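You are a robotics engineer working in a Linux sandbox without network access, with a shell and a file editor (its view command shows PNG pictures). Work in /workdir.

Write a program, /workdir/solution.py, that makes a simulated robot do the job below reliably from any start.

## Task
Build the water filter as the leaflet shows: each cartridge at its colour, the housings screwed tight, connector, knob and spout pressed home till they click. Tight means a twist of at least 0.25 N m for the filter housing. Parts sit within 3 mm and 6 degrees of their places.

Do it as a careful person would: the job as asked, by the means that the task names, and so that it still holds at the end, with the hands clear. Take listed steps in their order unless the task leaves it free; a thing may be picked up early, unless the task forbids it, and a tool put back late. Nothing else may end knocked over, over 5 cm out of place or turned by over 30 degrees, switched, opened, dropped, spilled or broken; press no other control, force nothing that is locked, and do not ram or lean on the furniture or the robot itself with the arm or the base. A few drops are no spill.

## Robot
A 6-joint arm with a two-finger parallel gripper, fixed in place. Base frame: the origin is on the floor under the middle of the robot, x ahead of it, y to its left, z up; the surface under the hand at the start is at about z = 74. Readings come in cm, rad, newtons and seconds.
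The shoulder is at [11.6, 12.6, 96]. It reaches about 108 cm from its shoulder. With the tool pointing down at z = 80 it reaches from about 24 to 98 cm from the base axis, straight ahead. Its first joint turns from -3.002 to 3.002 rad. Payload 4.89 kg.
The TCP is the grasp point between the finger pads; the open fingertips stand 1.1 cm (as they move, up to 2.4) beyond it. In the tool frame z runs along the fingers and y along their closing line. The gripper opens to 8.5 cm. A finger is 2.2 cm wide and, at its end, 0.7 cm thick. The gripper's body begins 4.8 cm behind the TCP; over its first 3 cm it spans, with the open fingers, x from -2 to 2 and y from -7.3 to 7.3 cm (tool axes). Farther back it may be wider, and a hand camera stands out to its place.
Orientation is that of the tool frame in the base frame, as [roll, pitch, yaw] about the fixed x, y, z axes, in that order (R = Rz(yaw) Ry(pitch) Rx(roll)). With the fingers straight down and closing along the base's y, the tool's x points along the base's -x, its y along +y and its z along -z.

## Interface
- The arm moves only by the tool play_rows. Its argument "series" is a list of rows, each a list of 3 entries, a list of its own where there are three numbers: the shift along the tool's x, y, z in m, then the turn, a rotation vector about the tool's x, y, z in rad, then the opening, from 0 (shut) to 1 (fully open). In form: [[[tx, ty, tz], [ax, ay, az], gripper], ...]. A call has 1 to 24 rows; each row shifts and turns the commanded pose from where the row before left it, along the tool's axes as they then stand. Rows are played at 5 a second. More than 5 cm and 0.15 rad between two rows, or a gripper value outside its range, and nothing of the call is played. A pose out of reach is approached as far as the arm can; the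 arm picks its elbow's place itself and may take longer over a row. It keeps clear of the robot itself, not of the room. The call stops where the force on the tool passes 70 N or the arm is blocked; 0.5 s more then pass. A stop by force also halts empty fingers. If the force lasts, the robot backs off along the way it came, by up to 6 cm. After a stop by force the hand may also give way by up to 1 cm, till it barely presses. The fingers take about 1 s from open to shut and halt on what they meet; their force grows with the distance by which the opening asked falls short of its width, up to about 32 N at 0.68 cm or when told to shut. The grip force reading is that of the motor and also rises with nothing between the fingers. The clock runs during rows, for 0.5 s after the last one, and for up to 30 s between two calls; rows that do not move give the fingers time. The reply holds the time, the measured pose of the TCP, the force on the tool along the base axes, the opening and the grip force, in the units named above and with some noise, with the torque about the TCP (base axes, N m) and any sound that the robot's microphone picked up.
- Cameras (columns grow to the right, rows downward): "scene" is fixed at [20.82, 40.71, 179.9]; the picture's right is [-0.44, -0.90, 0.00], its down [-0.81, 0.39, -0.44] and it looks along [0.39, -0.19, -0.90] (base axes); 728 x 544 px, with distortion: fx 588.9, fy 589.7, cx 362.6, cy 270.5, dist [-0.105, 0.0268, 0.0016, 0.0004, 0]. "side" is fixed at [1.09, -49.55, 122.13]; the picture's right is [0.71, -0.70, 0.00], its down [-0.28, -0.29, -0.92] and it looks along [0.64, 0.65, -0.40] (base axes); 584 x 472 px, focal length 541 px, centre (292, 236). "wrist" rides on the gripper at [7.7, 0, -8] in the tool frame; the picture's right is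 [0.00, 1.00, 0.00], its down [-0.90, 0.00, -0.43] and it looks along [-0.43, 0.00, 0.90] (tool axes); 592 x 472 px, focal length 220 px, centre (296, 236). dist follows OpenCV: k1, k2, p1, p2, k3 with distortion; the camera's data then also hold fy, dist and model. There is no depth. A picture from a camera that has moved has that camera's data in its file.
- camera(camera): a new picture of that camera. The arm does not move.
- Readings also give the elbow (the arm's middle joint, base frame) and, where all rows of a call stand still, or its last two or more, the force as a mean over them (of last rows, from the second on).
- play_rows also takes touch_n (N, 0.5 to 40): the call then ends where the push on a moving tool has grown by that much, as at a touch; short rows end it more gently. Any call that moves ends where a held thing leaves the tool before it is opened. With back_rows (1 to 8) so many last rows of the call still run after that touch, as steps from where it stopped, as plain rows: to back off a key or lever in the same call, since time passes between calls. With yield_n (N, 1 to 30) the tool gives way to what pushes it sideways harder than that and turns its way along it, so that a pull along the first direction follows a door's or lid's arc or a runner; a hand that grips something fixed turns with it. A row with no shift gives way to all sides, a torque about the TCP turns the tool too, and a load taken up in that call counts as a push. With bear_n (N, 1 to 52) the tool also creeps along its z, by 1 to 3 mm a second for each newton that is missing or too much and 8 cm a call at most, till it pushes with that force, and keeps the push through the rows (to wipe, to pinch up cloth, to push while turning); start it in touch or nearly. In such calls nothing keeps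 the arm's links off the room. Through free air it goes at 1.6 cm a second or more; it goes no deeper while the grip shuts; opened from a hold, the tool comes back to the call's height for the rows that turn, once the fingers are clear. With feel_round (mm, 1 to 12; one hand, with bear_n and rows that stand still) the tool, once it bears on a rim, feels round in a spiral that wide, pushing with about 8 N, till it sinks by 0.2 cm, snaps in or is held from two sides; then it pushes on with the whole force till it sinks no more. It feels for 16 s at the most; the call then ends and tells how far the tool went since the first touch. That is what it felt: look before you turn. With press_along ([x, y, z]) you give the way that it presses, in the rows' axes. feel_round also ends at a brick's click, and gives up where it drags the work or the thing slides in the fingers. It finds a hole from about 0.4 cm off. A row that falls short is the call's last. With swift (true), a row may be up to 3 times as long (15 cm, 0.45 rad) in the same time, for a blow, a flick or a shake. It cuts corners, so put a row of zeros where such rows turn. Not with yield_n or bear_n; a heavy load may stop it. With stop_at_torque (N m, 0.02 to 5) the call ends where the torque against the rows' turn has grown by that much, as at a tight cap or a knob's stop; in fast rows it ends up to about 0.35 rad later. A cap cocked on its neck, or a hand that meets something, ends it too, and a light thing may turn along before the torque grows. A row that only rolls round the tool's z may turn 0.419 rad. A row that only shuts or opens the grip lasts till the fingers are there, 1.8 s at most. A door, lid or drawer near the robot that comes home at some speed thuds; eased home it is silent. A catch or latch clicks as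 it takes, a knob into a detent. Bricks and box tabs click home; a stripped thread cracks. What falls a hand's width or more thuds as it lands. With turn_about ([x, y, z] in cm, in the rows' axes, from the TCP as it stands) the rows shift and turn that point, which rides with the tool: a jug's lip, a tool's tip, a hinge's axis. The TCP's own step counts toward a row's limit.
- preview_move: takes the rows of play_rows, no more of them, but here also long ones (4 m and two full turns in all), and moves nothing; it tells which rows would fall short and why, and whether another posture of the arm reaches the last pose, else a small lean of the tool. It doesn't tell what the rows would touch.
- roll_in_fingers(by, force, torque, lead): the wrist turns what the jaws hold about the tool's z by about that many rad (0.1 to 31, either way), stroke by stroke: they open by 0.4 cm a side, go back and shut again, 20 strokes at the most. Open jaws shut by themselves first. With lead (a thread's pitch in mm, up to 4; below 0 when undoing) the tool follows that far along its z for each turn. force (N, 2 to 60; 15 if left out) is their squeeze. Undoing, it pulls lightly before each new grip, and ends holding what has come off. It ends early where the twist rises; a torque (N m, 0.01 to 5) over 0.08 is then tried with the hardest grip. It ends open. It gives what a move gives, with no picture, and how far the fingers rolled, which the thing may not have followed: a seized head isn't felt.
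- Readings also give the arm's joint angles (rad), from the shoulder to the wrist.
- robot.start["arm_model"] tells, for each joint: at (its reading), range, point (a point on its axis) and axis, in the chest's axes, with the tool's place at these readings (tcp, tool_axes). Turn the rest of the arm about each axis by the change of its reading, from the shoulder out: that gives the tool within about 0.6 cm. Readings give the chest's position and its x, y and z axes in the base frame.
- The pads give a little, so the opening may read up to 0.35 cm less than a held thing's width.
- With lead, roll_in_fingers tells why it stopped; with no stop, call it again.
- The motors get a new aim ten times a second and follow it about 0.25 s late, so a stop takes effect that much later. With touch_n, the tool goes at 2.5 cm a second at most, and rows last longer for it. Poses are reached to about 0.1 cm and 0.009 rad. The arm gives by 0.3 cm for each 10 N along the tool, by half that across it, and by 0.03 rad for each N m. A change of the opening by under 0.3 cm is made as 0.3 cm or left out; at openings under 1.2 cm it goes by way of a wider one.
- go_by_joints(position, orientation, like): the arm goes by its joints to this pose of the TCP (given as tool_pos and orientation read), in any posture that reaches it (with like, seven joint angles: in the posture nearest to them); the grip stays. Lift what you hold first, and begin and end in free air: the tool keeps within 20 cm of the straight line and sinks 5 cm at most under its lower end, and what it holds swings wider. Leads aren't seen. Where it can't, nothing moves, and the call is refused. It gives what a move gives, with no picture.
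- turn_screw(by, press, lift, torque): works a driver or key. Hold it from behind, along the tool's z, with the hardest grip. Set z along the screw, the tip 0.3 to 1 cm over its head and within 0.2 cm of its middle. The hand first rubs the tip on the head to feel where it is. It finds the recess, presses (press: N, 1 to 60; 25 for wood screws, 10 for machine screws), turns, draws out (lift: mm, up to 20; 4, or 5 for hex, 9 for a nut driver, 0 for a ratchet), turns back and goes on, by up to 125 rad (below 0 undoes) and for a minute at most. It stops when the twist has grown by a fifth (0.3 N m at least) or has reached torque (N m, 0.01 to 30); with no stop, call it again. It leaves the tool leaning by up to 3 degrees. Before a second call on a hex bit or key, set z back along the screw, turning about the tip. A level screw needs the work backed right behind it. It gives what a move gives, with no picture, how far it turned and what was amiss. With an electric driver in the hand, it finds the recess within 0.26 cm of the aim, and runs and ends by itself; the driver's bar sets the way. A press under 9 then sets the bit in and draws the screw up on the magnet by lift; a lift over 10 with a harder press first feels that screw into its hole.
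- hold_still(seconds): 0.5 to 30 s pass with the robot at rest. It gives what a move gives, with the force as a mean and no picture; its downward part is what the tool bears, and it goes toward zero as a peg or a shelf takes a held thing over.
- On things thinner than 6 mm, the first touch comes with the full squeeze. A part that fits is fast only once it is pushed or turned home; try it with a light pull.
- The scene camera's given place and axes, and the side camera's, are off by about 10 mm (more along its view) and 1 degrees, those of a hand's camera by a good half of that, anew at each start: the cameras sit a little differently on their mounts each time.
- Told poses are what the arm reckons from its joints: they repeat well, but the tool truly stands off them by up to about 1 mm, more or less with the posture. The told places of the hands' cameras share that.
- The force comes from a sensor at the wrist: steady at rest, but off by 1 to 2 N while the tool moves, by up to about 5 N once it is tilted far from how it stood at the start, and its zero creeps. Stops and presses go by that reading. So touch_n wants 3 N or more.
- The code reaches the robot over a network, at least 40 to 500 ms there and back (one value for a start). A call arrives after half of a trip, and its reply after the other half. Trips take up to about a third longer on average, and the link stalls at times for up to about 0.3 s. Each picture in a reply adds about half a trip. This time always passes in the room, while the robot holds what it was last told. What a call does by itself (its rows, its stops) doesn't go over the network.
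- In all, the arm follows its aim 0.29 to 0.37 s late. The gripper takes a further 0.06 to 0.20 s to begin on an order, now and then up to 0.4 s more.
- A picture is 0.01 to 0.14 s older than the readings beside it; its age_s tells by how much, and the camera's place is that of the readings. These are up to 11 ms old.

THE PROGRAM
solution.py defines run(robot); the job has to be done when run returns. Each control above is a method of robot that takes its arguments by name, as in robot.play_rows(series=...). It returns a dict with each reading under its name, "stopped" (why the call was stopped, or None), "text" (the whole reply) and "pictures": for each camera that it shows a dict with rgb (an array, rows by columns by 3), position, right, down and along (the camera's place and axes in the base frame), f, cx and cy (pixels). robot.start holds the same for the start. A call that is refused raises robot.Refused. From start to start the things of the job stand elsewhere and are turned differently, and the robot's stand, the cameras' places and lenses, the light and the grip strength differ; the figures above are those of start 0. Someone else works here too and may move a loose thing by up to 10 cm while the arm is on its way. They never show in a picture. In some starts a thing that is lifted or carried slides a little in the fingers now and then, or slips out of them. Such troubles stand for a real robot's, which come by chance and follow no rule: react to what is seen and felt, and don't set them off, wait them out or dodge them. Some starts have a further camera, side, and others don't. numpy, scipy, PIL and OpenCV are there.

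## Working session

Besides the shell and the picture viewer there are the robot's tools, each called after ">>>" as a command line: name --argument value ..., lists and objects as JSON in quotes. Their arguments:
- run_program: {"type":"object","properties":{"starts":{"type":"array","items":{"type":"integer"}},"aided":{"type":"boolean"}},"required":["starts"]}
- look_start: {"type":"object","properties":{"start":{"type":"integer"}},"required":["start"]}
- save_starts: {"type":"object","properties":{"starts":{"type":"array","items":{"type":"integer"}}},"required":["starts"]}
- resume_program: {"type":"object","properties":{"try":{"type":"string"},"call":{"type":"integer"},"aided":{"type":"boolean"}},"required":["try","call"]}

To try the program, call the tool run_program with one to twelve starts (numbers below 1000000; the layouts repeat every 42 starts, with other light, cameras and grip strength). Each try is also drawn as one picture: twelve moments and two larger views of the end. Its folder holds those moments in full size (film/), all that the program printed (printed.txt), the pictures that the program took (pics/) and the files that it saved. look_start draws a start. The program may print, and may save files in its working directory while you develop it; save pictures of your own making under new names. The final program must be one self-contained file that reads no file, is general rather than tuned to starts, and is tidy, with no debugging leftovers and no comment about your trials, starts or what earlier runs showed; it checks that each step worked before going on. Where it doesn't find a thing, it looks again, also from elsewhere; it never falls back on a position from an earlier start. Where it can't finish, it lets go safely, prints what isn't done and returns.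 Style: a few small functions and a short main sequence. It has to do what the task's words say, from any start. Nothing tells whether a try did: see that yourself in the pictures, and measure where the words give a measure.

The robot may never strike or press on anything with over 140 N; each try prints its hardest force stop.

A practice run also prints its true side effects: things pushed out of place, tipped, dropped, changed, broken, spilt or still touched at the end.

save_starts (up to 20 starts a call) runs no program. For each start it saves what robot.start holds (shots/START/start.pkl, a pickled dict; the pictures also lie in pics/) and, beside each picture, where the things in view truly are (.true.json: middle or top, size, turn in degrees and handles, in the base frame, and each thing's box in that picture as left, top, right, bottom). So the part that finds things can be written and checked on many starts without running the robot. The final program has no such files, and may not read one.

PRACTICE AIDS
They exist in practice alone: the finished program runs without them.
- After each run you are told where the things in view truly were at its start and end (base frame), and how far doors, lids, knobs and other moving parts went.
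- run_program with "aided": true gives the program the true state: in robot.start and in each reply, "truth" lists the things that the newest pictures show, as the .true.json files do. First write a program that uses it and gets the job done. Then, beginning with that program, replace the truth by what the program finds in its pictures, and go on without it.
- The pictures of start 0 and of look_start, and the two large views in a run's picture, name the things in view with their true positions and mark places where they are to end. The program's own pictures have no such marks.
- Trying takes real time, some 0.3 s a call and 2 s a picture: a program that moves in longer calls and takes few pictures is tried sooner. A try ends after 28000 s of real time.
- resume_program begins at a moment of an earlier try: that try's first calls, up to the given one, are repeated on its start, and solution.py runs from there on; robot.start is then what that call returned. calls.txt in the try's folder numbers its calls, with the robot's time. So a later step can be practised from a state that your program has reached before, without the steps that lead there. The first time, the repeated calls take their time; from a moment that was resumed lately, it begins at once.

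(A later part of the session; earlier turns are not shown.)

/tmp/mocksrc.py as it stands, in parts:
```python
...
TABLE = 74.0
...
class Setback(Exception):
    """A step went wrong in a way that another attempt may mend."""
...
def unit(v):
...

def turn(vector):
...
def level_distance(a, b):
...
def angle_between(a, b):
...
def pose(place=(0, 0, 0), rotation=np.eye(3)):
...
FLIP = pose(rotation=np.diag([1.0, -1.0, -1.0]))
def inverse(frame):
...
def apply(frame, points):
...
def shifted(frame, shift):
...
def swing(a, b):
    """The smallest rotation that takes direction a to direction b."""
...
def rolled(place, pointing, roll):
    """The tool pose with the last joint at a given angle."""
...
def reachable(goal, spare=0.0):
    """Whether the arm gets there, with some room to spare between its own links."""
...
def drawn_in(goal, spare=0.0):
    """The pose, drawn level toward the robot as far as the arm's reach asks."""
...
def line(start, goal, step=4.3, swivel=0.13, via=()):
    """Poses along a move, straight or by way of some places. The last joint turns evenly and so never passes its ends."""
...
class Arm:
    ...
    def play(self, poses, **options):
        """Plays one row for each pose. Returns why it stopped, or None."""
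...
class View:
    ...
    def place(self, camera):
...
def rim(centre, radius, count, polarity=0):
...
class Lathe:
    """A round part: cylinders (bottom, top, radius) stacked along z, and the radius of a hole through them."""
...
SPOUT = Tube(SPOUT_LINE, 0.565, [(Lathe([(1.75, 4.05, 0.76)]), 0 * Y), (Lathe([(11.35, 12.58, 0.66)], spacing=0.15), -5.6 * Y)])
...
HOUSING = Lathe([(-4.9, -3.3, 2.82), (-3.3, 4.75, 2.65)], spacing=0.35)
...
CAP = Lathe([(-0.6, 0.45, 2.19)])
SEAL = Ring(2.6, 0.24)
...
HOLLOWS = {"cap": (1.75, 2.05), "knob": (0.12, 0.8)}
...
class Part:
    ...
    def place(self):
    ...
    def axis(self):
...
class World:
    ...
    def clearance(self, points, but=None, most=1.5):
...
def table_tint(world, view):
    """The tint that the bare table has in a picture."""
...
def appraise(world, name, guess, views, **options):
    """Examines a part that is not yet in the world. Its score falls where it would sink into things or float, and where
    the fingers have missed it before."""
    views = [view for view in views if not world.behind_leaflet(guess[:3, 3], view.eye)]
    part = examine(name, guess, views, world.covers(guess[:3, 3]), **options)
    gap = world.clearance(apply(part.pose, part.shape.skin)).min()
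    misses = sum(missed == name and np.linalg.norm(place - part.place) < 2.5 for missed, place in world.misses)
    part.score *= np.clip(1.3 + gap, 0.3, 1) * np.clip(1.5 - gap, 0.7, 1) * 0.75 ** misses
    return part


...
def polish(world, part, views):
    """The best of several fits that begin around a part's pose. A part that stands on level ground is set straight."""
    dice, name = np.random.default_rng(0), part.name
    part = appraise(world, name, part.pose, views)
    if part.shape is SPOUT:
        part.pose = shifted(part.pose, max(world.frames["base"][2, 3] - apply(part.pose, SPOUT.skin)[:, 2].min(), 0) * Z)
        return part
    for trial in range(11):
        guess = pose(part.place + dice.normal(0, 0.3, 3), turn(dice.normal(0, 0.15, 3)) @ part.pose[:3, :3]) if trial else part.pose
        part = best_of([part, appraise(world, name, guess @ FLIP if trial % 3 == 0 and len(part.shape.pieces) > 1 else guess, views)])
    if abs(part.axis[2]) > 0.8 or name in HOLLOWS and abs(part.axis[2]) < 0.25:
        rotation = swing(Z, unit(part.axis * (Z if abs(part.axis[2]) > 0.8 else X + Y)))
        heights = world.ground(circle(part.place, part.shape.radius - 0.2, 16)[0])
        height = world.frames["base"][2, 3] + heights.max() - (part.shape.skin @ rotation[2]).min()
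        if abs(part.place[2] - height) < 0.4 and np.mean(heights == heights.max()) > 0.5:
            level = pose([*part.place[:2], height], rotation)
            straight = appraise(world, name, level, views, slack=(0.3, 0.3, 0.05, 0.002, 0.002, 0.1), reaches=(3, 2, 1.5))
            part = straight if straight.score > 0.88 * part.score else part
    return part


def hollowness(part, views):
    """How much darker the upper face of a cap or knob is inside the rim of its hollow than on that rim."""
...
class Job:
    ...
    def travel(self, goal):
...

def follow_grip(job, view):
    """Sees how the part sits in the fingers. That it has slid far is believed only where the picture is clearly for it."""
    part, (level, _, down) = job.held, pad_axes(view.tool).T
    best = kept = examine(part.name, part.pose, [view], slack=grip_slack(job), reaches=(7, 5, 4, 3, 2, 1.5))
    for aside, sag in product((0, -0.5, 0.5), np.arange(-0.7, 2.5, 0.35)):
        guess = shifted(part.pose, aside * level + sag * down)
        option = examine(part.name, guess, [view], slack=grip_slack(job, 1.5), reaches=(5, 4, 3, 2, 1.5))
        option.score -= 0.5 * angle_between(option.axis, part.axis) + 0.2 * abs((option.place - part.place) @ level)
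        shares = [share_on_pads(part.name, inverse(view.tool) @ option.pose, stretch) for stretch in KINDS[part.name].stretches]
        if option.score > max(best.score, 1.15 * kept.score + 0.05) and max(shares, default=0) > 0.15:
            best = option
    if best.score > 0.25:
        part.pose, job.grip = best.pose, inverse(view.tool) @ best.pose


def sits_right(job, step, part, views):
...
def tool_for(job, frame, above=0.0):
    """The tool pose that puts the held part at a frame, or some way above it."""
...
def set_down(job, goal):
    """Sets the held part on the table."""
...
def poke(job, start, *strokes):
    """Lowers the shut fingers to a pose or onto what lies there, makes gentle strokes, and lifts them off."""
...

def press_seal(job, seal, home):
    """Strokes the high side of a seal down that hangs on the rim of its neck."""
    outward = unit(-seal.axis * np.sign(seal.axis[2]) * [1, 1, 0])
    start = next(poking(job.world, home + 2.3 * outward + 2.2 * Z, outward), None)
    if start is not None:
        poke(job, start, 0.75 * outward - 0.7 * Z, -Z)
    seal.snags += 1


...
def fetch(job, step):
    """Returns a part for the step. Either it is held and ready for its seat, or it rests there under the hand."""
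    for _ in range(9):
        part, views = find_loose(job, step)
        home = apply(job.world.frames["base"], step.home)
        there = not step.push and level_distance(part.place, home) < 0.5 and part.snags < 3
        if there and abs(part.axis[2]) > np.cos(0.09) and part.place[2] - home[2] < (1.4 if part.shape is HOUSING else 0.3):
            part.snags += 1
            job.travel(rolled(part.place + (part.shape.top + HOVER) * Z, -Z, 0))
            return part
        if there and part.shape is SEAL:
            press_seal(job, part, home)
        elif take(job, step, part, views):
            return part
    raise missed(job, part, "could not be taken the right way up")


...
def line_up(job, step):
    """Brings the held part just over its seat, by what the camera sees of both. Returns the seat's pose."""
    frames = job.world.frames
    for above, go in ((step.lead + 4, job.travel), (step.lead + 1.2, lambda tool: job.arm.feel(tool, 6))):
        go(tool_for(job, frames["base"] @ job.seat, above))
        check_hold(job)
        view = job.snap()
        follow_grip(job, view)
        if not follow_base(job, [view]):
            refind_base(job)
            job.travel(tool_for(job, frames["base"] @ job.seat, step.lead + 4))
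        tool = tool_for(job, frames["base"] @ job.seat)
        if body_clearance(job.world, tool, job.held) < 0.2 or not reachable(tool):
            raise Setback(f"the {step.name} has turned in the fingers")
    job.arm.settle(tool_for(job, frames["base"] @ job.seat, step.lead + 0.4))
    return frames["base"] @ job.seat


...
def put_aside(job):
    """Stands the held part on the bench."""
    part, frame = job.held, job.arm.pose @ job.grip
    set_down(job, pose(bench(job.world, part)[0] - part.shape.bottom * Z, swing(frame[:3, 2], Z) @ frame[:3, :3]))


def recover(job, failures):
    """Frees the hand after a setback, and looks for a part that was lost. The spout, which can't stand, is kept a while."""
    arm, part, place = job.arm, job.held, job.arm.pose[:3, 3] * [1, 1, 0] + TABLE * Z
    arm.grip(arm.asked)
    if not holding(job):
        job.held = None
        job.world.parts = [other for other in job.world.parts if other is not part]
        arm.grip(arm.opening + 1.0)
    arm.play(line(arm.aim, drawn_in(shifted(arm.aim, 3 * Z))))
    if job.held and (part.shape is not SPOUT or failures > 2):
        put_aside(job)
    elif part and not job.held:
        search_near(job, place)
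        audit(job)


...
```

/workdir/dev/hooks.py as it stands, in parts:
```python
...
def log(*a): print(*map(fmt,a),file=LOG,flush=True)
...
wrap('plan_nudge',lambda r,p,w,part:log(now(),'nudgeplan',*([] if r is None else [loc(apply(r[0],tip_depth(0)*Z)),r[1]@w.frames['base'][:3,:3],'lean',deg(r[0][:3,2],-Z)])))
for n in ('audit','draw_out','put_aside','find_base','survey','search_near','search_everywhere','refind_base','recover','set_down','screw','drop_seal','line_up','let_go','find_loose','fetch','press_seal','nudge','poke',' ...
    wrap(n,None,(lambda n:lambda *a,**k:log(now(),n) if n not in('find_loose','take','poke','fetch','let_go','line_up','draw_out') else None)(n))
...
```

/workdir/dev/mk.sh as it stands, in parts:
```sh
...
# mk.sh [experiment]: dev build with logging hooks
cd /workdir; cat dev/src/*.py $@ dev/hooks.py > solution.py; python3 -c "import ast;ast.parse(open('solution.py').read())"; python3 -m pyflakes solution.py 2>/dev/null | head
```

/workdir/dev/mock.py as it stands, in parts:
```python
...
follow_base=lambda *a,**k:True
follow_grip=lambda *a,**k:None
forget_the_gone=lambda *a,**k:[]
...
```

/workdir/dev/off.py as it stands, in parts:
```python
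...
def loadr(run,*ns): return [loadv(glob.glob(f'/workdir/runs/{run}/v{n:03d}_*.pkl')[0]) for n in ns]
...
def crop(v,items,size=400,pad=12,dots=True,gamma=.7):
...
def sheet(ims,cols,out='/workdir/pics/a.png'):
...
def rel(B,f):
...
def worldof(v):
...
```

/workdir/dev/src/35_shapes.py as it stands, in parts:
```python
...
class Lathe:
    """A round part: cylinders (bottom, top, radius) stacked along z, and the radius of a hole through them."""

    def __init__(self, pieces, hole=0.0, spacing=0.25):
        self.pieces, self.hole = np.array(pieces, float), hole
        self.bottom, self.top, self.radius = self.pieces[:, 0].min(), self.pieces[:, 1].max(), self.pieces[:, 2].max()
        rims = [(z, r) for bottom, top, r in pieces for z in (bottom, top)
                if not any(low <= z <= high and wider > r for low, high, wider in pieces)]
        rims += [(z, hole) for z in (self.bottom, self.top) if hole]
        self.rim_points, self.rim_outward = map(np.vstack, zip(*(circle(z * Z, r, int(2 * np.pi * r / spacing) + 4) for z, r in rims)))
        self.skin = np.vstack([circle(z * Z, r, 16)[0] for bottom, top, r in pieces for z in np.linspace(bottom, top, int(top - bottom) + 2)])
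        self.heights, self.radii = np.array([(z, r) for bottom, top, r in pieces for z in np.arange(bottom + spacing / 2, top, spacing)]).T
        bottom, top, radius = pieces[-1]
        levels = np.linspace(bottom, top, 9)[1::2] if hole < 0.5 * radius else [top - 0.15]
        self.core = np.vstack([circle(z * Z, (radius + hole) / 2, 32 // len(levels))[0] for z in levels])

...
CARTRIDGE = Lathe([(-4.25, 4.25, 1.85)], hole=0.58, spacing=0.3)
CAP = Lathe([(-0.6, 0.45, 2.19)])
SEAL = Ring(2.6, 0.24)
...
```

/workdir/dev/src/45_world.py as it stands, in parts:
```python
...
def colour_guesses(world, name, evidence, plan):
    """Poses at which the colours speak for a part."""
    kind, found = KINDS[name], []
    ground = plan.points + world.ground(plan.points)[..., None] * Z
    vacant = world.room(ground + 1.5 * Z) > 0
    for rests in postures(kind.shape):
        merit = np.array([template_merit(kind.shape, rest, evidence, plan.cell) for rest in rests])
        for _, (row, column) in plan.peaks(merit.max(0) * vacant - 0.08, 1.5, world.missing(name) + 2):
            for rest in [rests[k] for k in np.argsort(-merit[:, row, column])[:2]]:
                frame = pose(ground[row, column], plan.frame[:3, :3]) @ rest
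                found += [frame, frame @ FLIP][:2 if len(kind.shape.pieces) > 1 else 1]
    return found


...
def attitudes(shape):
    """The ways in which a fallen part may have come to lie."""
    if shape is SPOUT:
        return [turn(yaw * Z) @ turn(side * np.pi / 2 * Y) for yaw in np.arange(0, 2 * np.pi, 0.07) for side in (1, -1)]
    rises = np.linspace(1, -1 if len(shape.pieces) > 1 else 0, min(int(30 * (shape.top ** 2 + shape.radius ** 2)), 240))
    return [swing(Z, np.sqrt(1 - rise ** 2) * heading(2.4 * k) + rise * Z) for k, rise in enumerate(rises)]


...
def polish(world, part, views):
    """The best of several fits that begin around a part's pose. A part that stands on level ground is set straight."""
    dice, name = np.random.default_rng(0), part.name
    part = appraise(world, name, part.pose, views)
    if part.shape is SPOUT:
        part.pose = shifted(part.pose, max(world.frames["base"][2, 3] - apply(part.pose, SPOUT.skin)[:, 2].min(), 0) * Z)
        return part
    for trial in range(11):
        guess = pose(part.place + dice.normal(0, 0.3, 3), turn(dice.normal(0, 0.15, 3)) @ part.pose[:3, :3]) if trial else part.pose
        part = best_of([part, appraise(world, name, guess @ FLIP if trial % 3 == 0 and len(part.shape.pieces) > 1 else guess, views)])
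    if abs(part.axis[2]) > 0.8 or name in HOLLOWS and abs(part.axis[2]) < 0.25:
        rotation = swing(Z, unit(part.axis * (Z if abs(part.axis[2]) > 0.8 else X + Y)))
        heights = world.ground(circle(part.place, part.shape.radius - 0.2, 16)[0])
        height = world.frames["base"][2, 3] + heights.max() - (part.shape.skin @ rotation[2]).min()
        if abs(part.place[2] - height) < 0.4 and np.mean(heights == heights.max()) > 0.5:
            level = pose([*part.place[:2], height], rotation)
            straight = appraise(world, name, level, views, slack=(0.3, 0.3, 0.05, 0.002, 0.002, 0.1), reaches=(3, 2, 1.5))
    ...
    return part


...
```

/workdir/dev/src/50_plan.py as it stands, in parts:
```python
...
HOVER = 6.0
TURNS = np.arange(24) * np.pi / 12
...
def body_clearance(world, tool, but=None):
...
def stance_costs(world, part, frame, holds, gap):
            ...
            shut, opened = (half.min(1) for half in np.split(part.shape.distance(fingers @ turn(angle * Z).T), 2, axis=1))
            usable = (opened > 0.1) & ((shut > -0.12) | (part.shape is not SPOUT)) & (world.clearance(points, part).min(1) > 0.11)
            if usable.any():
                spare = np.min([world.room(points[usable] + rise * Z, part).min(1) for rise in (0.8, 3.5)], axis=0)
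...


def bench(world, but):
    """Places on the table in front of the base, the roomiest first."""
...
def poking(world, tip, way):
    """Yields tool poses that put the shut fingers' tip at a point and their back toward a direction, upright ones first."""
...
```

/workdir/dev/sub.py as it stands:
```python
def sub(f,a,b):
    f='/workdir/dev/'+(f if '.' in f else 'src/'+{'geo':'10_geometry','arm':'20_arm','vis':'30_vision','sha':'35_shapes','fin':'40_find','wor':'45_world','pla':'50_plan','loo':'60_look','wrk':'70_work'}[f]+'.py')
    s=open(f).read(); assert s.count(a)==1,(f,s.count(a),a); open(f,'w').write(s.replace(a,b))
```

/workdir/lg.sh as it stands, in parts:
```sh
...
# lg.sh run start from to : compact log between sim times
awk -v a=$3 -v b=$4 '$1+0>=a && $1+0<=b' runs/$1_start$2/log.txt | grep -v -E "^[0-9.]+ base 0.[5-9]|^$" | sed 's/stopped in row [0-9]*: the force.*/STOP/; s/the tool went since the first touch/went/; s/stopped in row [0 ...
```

View /workdir/pics/a.png

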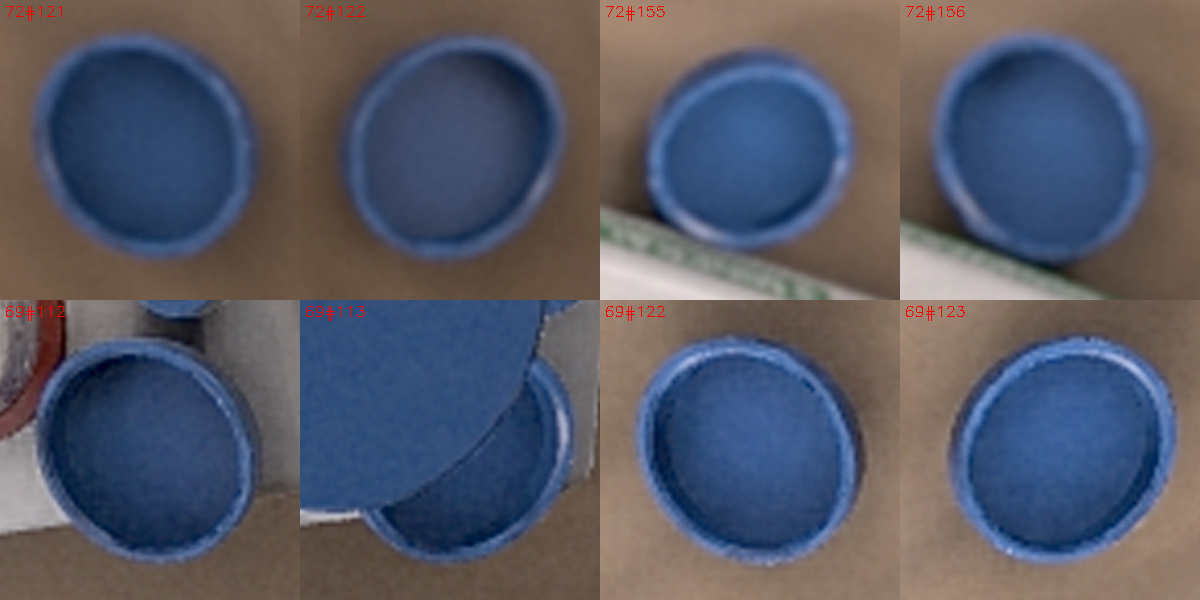

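```bash
cd /workdir/dev; cat > e3.py <<'EOF'
from sub import sub
sub('sha','''    """A round part: cylinders (bottom, top, radius) stacked along z, and the radius of a hole through them."""

    def __init__(self, pieces, hole=0.0, spacing=0.25):
        self.pieces, self.hole = np.array(pieces, float), hole
''','''    """A round part: cylinders (bottom, top, radius) stacked along z, and the radius of a hole through them or a hollow below."""

    def __init__(self, pieces, hole=0.0, spacing=0.25, hollow=0.0):
        self.pieces, self.hole, self.ends_differ = np.array(pieces, float), hole, len(pieces) > 1 or hollow > 0
''')
sub('sha','''        rims += [(z, hole) for z in (self.bottom, self.top) if hole]
''','''        rims += [(z, r) for z, r in ((self.bottom, hole or hollow), (self.top, hole)) if r]
''')
sub('sha','CAP = Lathe([(-0.6, 0.45, 2.19)])','CAP = Lathe([(-0.6, 0.45, 2.19)], hollow=1.9)')
sub('wor','[frame, frame @ FLIP][:2 if len(kind.shape.pieces) > 1 else 1]','[frame, frame @ FLIP][:1 + kind.shape.ends_differ]')
sub('wor','-1 if len(shape.pieces) > 1 else 0','-1 if shape.ends_differ else 0')
sub('wor','trial % 3 == 0 and len(part.shape.pieces) > 1','trial % 3 == 0 and part.shape.ends_differ')
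EOF
python3 e3.py; sed -n 100,130p off.py
cat > m71.py <<'EOF'
from off import *
import re
KIND=sys.argv[1]; out=[]
for f in sorted(glob.glob('/workdir/runs/01[789]_start*/log.txt')):
    run=f.split('/')[-2]
    for l in open(f):
        m=re.match(r'[\d.]+ #(\d+) inspect '+KIND+r' True .* t(\d+)/(\d+)',l)
        if not m or (int(m[3])<100 and int(m[1])%4): continue
        n=int(m[1]); V=loadr(run,n-1,n); w=worldof(V[1])
        for v in V: v.table=table_tint(w,v)
        c=[float(x) for x in l.split('[')[1].split(']')[0].split()]; c=apply(w.frames['base'],c)
        part=min((p for p in w.parts if p.name==KIND),key=lambda p:np.linalg.norm(p.place-c)); w.parts.remove(part)
        t=min((t for v in V for t in v.truth if KIND in t['name']),key=lambda t:np.linalg.norm(np.array(t['centre'])-c))
        s=polish(w,part,V); h=hollowness(s,V) if KIND in HOLLOWS else 0
        print(run,n,'true',t['tilt'],'old',m[2],'new %.0f'%np.degrees(angle_between(s.axis,Z)),'score %.2f'%s.score,'h %.2f'%h,(s.place-t['centre']).round(2),flush=True)
EOF
timeout 550 python3 m71.py cap
```

```text
    return w
def scene(s):
    V,T,B=survey(s); f=f'/tmp/w{s}.pkl'
    if os.path.exists(f): w=World(); w.frames=pickle.load(open(f,'rb'))
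    else: w=furnish(V,B); pickle.dump(w.frames,open(f,'wb'))
    for v in V: v.table=table_tint(w,v)
    o=B[:3,3]-basepose(T)[:3,3]
    G=[(kindof(t),np.array(t['centre'])+o,t['tilt']) for t in T if 'base' not in t['name']]+[('knob',apply(w.frames['spout board'],[-5,-1,1.9]),0)]
    return V,G,w
def worldof(v):
    w=World(); w.frames=v.d['frames']; w.parts=[]
    for n,p,f in v.d['parts']: q=Part(n,p); q.fitted=f; w.parts.append(q)
    w.held=v.d['held'] and w.parts[v.d['held'][0]]; w.grip=v.d['held'] and v.d['held'][1]
    v.table=table_tint(w,v); return w
017_start14 28 true 0 old 180 new 0 score 0.91 h 0.00 [-0.01  0.04 -0.08]
017_start14 32 true 180 old 0 new 101 score 0.28 h 0.02 [ 1.36 -0.39  1.56]
017_start14 36 true 180 old 180 new 180 score 0.77 h 0.59 [ 0.    0.03 -0.23]
017_start15 28 true 0 old 180 new 0 score 0.89 h 0.01 [0.02 0.03 0.01]
017_start15 32 true 90 old 92 new 90 score 0.71 h 0.00 [ 0.01 -0.02 -0.04]
017_start15 36 true 180 old 180 new 180 score 0.78 h 0.56 [ 0.13 -0.06 -0.12]
017_start16 45 true 180 old 0 new 90 score 0.20 h -0.01 [ 1.23 -0.44  1.53]
017_start16 49 true 180 old 165 new 180 score 0.78 h 0.70 [ 0.   -0.02 -0.16]
017_start28 28 true 0 old 180 new 0 score 0.88 h 0.01 [ 0.02 -0.03 -0.07]
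017_start28 32 true 90 old 91 new 89 score 0.71 h 0.01 [ 0.08 -0.14  0.11]
017_start36 28 true 0 old 180 new 0 score 0.87 h 0.01 [ 0.02 -0.05 -0.1 ]
017_start36 32 true 90 old 91 new 89 score 0.79 h 0.02 [-0.07 -0.09 -0.05]
017_start36 36 true 180 old 171 new 180 score 0.69 h 0.73 [ 0.02 -0.05 -0.23]
018_start17 68 true 0 old 0 new 0 score 0.88 h 0.00 [ 0.02  0.03 -0.06]
018_start17 84 true 0 old 1 new 1 score 0.85 h 0.03 [ 0.02  0.03 -0.03]
018_start18 88 true 0 old 0 new 0 score 0.82 h 0.01 [-0.07  0.08  0.03]
018_start19 56 true 0 old 0 new 0 score 0.88 h 0.02 [0.03 0.09 0.04]
018_start19 68 true 0 old 0 new 0 score 0.87 h -0.00 [ 0.03 -0.03 -0.  ]
018_start21 64 true 0 old 0 new 0 score 0.88 h 0.01 [ 0.08 -0.05  0.01]
018_start22 52 true 0 old 0 new 0 score 0.88 h 0.01 [-0.04  0.01 -0.11]
018_start22 64 true 0 old 0 new 0 score 0.81 h 0.01 [ 0.02 -0.02 -0.12]
018_start24 52 true 0 old 0 new 0 score 0.79 h 0.01 [-0.02  0.03 -0.02]
018_start24 64 true 0 old 0 new 0 score 0.86 h 0.00 [-0.02  0.   -0.04]
018_start25 56 true 0 old 0 new 0 score 0.89 h -0.01 [-0.03  0.08  0.04]
018_start25 68 true 0 old 0 new 0 score 0.90 h 0.01 [-0.08  0.    0.05]
018_start54 52 true 0 old 4 new 0 score 0.82 h 0.00 [-0.01 -0.02 -0.06]
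018_start55 56 true 0 old 0 new 0 score 0.85 h 0.00 [-0.01 -0.05 -0.09]
018_start55 68 true 0 old 0 new 0 score 0.89 h 0.01 [-0.04  0.04 -0.1 ]
018_start70 64 true 0 old 0 new 0 score 0.89 h -0.01 [ 0.01 -0.02 -0.03]
018_start78 52 true 0 old 0 new 0 score 0.91 h 0.00 [-0.01 -0.04 -0.01]
018_start78 64 true 0 old 0 new 0 score 0.93 h 0.01 [-0.   -0.08  0.08]
019_start56 96 true 0 old 0 new 0 score 0.88 h -0.02 [-0.04 -0.04 -0.03]
019_start56 111 true 180 old 180 new 180 score 0.85 h 0.60 [-0.06 -0.06 -0.16]
019_start57 140 true 0 old 0 new 0 score 0.88 h 0.02 [ 0.01 -0.05 -0.04]
019_start57 152 true 0 old 0 new 0 score 0.86 h 0.00 [-0.02  0.01 -0.05]
019_start57 161 true 180 old 6 new 180 score 0.79 h 0.78 [-0.08  0.   -0.12]
019_start57 184 true 180 old 180 new 180 score 0.81 h 0.74 [-0.01  0.06 -0.12]
019_start57 188 true 180 old 180 new 71 score 0.14 h 0.02 [-1.36  1.95  2.07]
019_start57 192 true 90 old 90 new 90 score 0.83 h -0.00 [ 0.06 -0.07 -0.02]
019_start58 96 true 0 old 0 new 0 score 0.86 h 0.01 [-0.03  0.03 -0.09]
019_start58 112 true 0 old 0 new 0 score 0.85 h 0.00 [-0.06 -0.   -0.03]
019_start58 394 true 180 old 24 new 180 score 0.77 h 0.82 [ 0.07 -0.01 -0.14]
019_start69 104 true 90 old 90 new 90 score 0.77 h 0.02 [-0.03  0.07 -0.14]
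019_start69 113 true 180 old 0 new 180 score 0.77 h 0.71 [-0.05 -0.01 -0.24]
019_start69 123 true 180 old 180 new 180 score 0.77 h 0.75 [ 0.07  0.14 -0.26]
019_start71 100 true 162 old 154 new 164 score 0.83 h 0.77 [-0.   -0.06  0.01]
019_start71 104 true 180 old 169 new 116 score 0.42 h 0.07 [ 0.31 -0.33  1.98]
019_start71 120 true 180 old 180 new 180 score 0.77 h 0.79 [ 0.   -0.01 -0.15]
019_start71 124 true 90 old 90 new 90 score 0.74 h 0.14 [-0.06 -0.11 -0.08]
019_start72 122 true 180 old 180 new 180 score 0.80 h 0.61 [-0.   -0.02 -0.24]
019_start72 132 true 90 old 88 new 88 score 0.71 h 0.01 [ 0.11  0.06 -0.08]
019_start72 156 true 180 old 0 new 180 score 0.78 h 0.55 [ 0.03 -0.06 -0.2 ]
019_start73 134 true 165 old 167 new 171 score 0.73 h 0.49 [0.07 0.03 0.04]
019_start73 144 true 180 old 180 new 180 score 0.80 h 0.58 [ 0.04 -0.01 -0.13]
019_start73 148 true 0 old 0 new 0 score 0.86 h -0.00 [ 0.   -0.05  0.01]
019_start73 169 true 180 old 180 new 73 score 0.22 h -0.00 [ 0.8  -1.6   1.18]
019_start73 173 true 180 old 180 new 71 score 0.16 h -0.01 [ 0.05 -1.79  0.96]
019_start74 95 true 180 old 169 new 4 score 0.57 h 0.22 [-0.19  0.17 -0.15]
019_start75 260 true 0 old 0 new 0 score 0.89 h 0.02 [ 0.03 -0.06 -0.01]
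```

```bash
cd /workdir/dev; cat > m72.py <<'EOF'
from off import *
run,n='019_start74',95
V=loadr(run,n-1,n); w=worldof(V[1])
for v in V: v.table=table_tint(w,v)
T=[t for v in V for t in v.truth if 'cap' in t['name'] and t['tilt']>170]; c=np.array(T[0]['centre']); print(T[0], rel(w.frames['base'],pose(c)))
part=min((p for p in w.parts if p.name=='cap'),key=lambda p:np.linalg.norm(p.place-c)); w.parts.remove(part); print(part.pose)
a=appraise(w,'cap',pose(c)@FLIP,V); print(a.score,a.place-c,a.axis,hollowness(a,V))
s=polish(w,part,V); print(s.score,s.place-c,s.axis)
b=appraise(w,'cap',s.pose@FLIP,V); print(b.score,b.place-c,b.axis,hollowness(b,V))
sheet([crop(v,[(CAP,p.pose)],300) for p in (a,s) for v in V],4)
EOF
python3 m72.py
```

```text
{'name': 'end cap', 'centre': [51.5, 48.7, 74.6], 'size': [4.4, 4.4, 1.2], 'yaw': -107.0, 'tilt': 180, 'foot_top_z': [74.0, 75.2]} [-31.15 -16.68   0.56  88.34]
[[ 1.    -0.     0.    51.359]
 [ 0.     1.    -0.    48.734]
 [-0.     0.     1.    74.632]
 [ 0.     0.     0.     1.   ]]
0.8482221846252134 [-0.047 -0.025 -0.03 ] [ 0.018  0.042 -0.999] 0.77750975
0.5713676965119232 [-0.19   0.165 -0.145] [-0.039  0.067  0.997]
0.7860889246786689 [-0.072 -0.031  0.084] [ 0.068 -0.065 -0.996] 0.7626727
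```

View /workdir/pics/a.png

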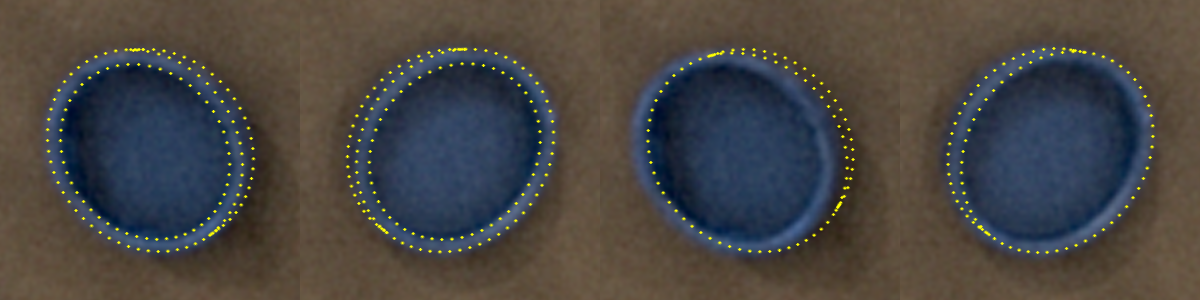

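```bash
cd /workdir/dev; cat > e4.py <<'EOF'
from sub import sub
sub('wor','''    for trial in range(11):
        guess = pose(part.place + dice.normal(0, 0.3, 3), turn(dice.normal(0, 0.15, 3)) @ part.pose[:3, :3]) if trial else part.pose
''','''    for trial in range(13):
        guess = pose(part.place + dice.normal(0, 0.3, 3), turn(dice.normal(0, 0.15, 3)) @ part.pose[:3, :3]) if trial % 12 else part.pose
''')
# seals
sub('wrk','''def press_seal(job, seal, home):
    """Strokes the high side of a seal down that hangs on the rim of its neck."""
    outward = unit(-seal.axis * np.sign(seal.axis[2]) * [1, 1, 0])
    start = next(poking(job.world, home + 2.3 * outward + 2.2 * Z, outward), None)
    if start is not None:
        poke(job, start, 0.75 * outward - 0.7 * Z, -Z)
    seal.snags += 1
''','''def ease_seal(job, seal, home):
    """Pushes a seal on that lies partly over its neck, or strokes its high side down where that hangs on the rim."""
    short = level_distance(seal.place, home)
    if short > 0.6:
        way = unit((home - seal.place) * [1, 1, 0])
        tip, strokes = home - (short + 3.9) * way - 0.1 * Z, [(short + 0.45) * way, -0.3 * way]
    else:
        way = unit(-seal.axis * np.sign(seal.axis[2]) * [1, 1, 0])
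        tip, strokes = home + 2.3 * way + 2.2 * Z, [0.75 * way - 0.7 * Z, -Z]
    start = next(poking(job.world, tip, way), None)
    if start is not None:
        poke(job, start, *strokes)
    seal.snags += 1
''')
sub('wrk','''        there = not step.push and level_distance(part.place, home) < 0.5 and part.snags < 3
        if there and abs(part.axis[2]) > np.cos(0.09) and part.place[2] - home[2] < (1.4 if part.shape is HOUSING else 0.3):
            part.snags += 1
            job.travel(rolled(part.place + (part.shape.top + HOVER) * Z, -Z, 0))
            return part
        if there and part.shape is SEAL:
            press_seal(job, part, home)
''','''        there = not step.push and level_distance(part.place, home) < 0.5 and part.snags < 4
        if there and abs(part.axis[2]) > np.cos(0.09) and part.place[2] - home[2] < (1.4 if part.shape is HOUSING else 0.3):
            part.snags += 1
            job.travel(rolled(part.place + (part.shape.top + HOVER) * Z, -Z, 0))
            return part
        if part.shape is SEAL and level_distance(part.place, home) < 2.1 and part.snags < 3:
            ease_seal(job, part, home)
''')
sub('loo','''    """Sees how the part sits in the fingers. That it has slid far is believed only where the picture is clearly for it."""''',
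'''    """Sees how the part sits in the fingers, and returns whether it did. That it has slid far is believed only where the
    picture is clearly for it."""''')
sub('loo','''        part.pose, job.grip = best.pose, inverse(view.tool) @ best.pose
''','''        part.pose, job.grip = best.pose, inverse(view.tool) @ best.pose
    return best.score > 0.25
''')
sub('wrk','''        follow_grip(job, view)
        if not follow_base(job, [view]):''','''        askew = not follow_grip(job, view) and step.name == "seal"
        if not follow_base(job, [view]):''')
sub('wrk','''        if body_clearance(job.world, tool, job.held) < 0.2 or not reachable(tool):''','''        if askew or body_clearance(job.world, tool, job.held) < 0.2 or not reachable(tool):''')
sub('wrk','''    """Stands the held part on the bench."""
    part, frame = job.held, job.arm.pose @ job.grip
    set_down(job, pose(bench(job.world, part)[0] - part.shape.bottom * Z, swing(frame[:3, 2], Z) @ frame[:3, :3]))
''','''    """Sets the held part on the bench: on an end if the hand can stand so, else as it is held."""
    part, held = job.held, (job.arm.pose @ job.grip)[:3, :3]
    level = swing(held[:, 2] * np.copysign(1, held[2, 2]), Z) @ held
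    for rotation, spot, angle in product((level, held), bench(job.world, part)[:5], TURNS):
        goal = pose(spot - (part.shape.skin @ rotation[2]).min() * Z, turn(angle * Z) @ rotation)
        if all(reachable(tool, 2) and body_clearance(job.world, tool, part) > 1 for tool in (tool_for(job, goal), tool_for(job, goal, HOVER))):
            return set_down(job, goal)
    raise Setback(f"there is no room to put the {part.name} down")
''')
sub('wrk','''    arm.play(line(arm.aim, drawn_in(shifted(arm.aim, 3 * Z))))''','''    arm.play(line(arm.aim, drawn_in(shifted(arm.aim, np.clip(TABLE + 30 - arm.aim[2, 3], 0, 3) * Z))))''')
# spout
sub('pla','''            usable = (opened > 0.1) & ((shut > -0.12) | (part.shape is not SPOUT)) & (world.clearance(points, part).min(1) > 0.11)
''','''            usable = (opened > 0.1) & (world.clearance(points, part).min(1) > 0.11)
            if part.shape is SPOUT:
                usable &= (shut > -0.12) & ((abs(np.sin(angle)) > 0.5) | (backs[:, 2, 3] < 11.6))
''')
sub('wor','''    misses = sum(missed == name and np.linalg.norm(place - part.place) < 2.5 for missed, place in world.misses)''',
'''    misses = sum(missed == name != "spout" and np.linalg.norm(place - part.place) < 2.5 for missed, place in world.misses)''')
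sub('hooks.py',"'press_seal'","'ease_seal'")
sub('mock.py','follow_grip=lambda *a,**k:None','follow_grip=lambda *a,**k:True')
EOF
python3 e4.py; cd ..; grep -h -B3 "no longer there" runs/019_*/log.txt runs/018_*/log.txt | grep -v "^--" | cut -c1-140 | grep "inspect\|SETBACK" | head -40; for s in 74; do grep -n "loose in its socket" runs/019_start$s/log.txt; done
```

```text
1759.20 #246 inspect collar True 0.43 [-8.03 -21.00 1.80] moved [-0.03 0.03 0.12] err[-0.17 -0.12 0.05] t96/90
1765.70 SETBACK pick the collar is no longer there
2390.00 #325 inspect collar False 0.33 [-7.98 -21.01 1.70] moved [0.00 0.00 0.00] err[0.07 0.08 -0.05] t90/90
2415.00 #327 inspect collar True 0.37 [-6.29 -5.26 3.56] moved [0.67 3.24 0.30] err[1.76 15.83 1.81] t69/90
2425.30 SETBACK pick the collar is no longer there
2230.10 #336 inspect connector True 0.88 [22.81 -17.37 1.02] moved [0.04 -0.00 -0.01] err[0.10 0.10 0.04] t89/90
2236.50 SETBACK pick the connector is no longer there
1969.30 #288 inspect spout True 0.39 [8.58 3.87 4.22] moved [-0.34 0.20 0.29] err[0.20 -0.29 0.64] t97/93
1979.40 SETBACK pick the spout is no longer there
2064.70 #300 inspect spout True 0.64 [0.86 -3.96 4.66] moved [0.07 -0.01 -0.14] err[-0.11 -0.02 -0.02] t87/88
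2070.80 SETBACK pick the spout is no longer there
1808.00 #258 inspect spout True 0.78 [22.46 1.08 2.35] moved [0.09 -0.08 -0.02] err[0.07 0.21 0.21] t95/95
1819.20 SETBACK pick the spout is no longer there
1672.30 #225 inspect spout False 0.65 [17.38 -19.45 0.45] moved [0.00 0.00 0.00] err[0.47 0.25 -0.15] t90/91
1705.80 #227 inspect spout True 0.49 [17.22 -20.69 1.15] moved [0.05 -0.02 0.60] err[0.08 -0.06 0.29] t91/91
1711.70 SETBACK pick the spout is no longer there
470.50 #76 inspect seal True 0.86 [-3.66 1.44 4.19] moved [0.01 -0.00 0.06] err[0.04 -0.07 0.04] t24/24
474.90 SETBACK pick the seal is no longer there
3001.20 #408 inspect spout False 0.54 [-8.05 -15.85 0.23] moved [0.00 0.00 0.00] err[0.48 -0.60 -0.40] t90/91
3036.60 #410 inspect spout True 0.64 [-9.29 -13.65 0.76] moved [0.06 -0.09 0.05] err[0.14 0.12 0.06] t91/91
3045.00 SETBACK pick the spout is no longer there
2160.60 #299 inspect spout True 0.52 [18.54 1.79 1.74] moved [0.01 0.05 -0.26] err[-0.22 0.17 0.77] t83/77
2170.20 SETBACK pick the spout is no longer there
940.80 #126 inspect collar True 0.39 [9.36 0.99 6.08] moved [-0.53 1.97 2.07] err[-24.97 27.55 5.43] t119/0
953.80 SETBACK pick the collar is no longer there
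383.40 #72 inspect housing True 0.65 [25.09 13.51 5.83] moved [-0.01 -0.05 -0.07] err[0.03 0.01 -0.16] t0/0
386.10 SETBACK pick the housing is no longer there
914.60 #124 inspect collar True 0.75 [19.85 -14.58 0.72] moved [0.02 0.01 -0.09] err[0.04 -0.04 0.03] t0/0
924.20 SETBACK pick the collar is no longer there
426:2042.60 SETBACK insert_spout the spout stands loose in its socket
455:2275.60 SETBACK insert_spout the spout stands loose in its socket
```

```bash
cd /workdir; sed -n '395,500p' runs/019_start74/log.txt | grep -v -E "^[0-9.]+ base 0.[5-9]|^$" | sed 's/stopped in row [0-9]*: the force.*/STOP/' | cut -c1-150
```

```text
1847.70 missing ['housing', 'spout'] cpu 796
1847.70 search_near
1888.90 #255 found spout 0.68 [10.68 -2.77 4.58] err[0.09 0.11 -0.02] t107/109
1888.90 missing ['housing'] cpu 860
1923.10 #257 inspect spout True 0.61 [10.58 -2.89 4.76] moved [-0.12 0.09 0.18] err[0.02 0.02 -0.01] t109/109
1923.10 grasp 4 s cost 32.27 slant -90.00 lean 34.34 gap 1.50 seats False roll -2.16
1938.00 picked w 1.13 f 39.00 [0.00 0.00 -0.09]
1940.10 set_down
1942.90 SLID set_down spout [-0.08 9.88 10.40] tilt 91 / 85.39 w 0.00 down [0.08 0.35 0.93]
    1942.90 set_down at [3.70 -13.19 15.37] F [0.60 0.40 1.40] Tz 0.01 w 0.00 heard: thud stopped in row 11: the held thing left the tool; the command
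1942.90 SETBACK set_down a move was cut short (stopped in row 11: the held thing left the tool; the commanded pose is now the measured one)
1942.90 recover
1946.20 search_near
1954.90 #262 found collar 0.47 [6.45 -13.39 2.18] err[-12.75 -9.00 0.58] t86/90
1954.90 #262 found spout 0.53 [12.63 -14.07 1.63] err[0.14 0.39 0.54] t94/91
1954.90 missing ['housing'] cpu 947
1954.90 audit
1954.90 refind_base
1995.50 #266 inspect spout True 0.51 [12.46 -13.93 1.89] moved [0.17 0.16 0.24] err[0.01 0.48 0.67] t95/91
1995.50 grasp 2 s cost 12.83 slant -57.00 lean 38.37 gap 1.50 seats True roll -0.99
2007.30 picked w 1.17 f 38.90 [0.05 0.00 0.05]
2014.50 #268 inhand 0.00 0.22 [0.00 0.00 0.00] deg 0.00 err[0.83 -0.01 0.27] t0/6
2017.50 #269 inhand 0.00 0.15 [0.00 0.00 0.00] deg 0.00 err[0.89 -0.06 0.22] t0/6
    2022.80 tap_in touch=5 at [14.12 1.65 16.65] F [-3.10 -0.80 -0.20] Tz -0.43 w 1.17 STOP
    2025.90 tap_in touch=5 at [14.24 1.55 16.64] F [-3.50 -0.60 -0.40] Tz -0.47 w 1.17 STOP
2029.80 tapped in short 1.37 [0.20 -0.01 -1.37]
    2034.90 insert_spout touch=19 at [13.98 1.64 14.38] F [-2.90 -0.30 -0.10] Tz -0.45 w 1.17 STOP
2039.10 SLID insert_spout spout [-0.76 0.03 -0.41] tilt 9 / 0.81 w 1.13 down [0.85 0.01 0.53]
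2042.60 SETBACK insert_spout the spout stands loose in its socket
2042.60 recover
2053.10 search_near
2060.90 missing ['housing', 'spout'] cpu 1027
2060.90 #275 inspect spout False 0.51 [11.98 1.60 3.15] moved [0.00 0.00 0.00] err[-1.97 3.83 8.51] t0/107
2060.90 SETBACK find_loose the spout was not found
2060.90 recover
2094.20 search_everywhere
2094.20 survey
2120.60 #285 found mineral cartridge 0.78 [-40.53 18.52 4.23] err[-0.03 -0.12 0.13] t0/0
2120.60 #285 found cap 0.72 [-14.13 -19.41 0.61] err[-0.02 -0.03 0.11] t0/180
2120.60 #285 found seal 0.87 [6.72 3.93 5.23] err[-0.06 -0.02 0.10] t16/164
2120.60 #285 found collar 0.52 [15.40 -11.53 1.41] err[-3.58 -7.01 -0.24] t81/90
2120.60 missing ['housing', 'spout'] cpu 1054
2120.60 search_near
2154.50 missing ['housing', 'spout'] cpu 1117
2154.50 search_near
2193.80 #293 found spout 0.46 [6.80 0.54 3.72] err[-0.87 -0.10 0.78] t96/107
2193.80 missing ['housing'] cpu 1182
2228.50 #295 inspect spout True 0.36 [6.92 0.74 3.86] moved [0.20 -0.12 0.14] err[-0.82 0.02 0.71] t98/107
2228.50 grasp 3 s cost 10.95 slant -42.00 lean 56.92 gap 1.50 seats True roll 2.37
2243.70 picked w 1.13 f 38.40 [-0.05 0.00 0.07]
2255.20 #297 inhand 0.00 0.14 [0.00 0.00 0.00] deg 0.00 err[0.36 -0.10 -0.13] t0/11
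2258.00 #298 inhand 0.00 0.16 [0.00 0.00 0.00] deg 0.00 err[0.37 -0.06 -0.05] t0/11
2263.00 tapped in short 1.30 [0.00 0.07 -1.30]
    2269.20 insert_spout touch=19 at [13.57 1.65 14.07] F [-3.10 -0.60 -0.90] Tz -0.31 w 1.13 STOP
2272.20 SLID insert_spout spout [-0.20 -0.01 -0.28] tilt 12 / 0.52 w 1.17 down [0.67 0.00 0.74]
2275.60 SETBACK insert_spout the spout stands loose in its socket
2275.60 GIVEUP spout
2275.60 withdraw
```

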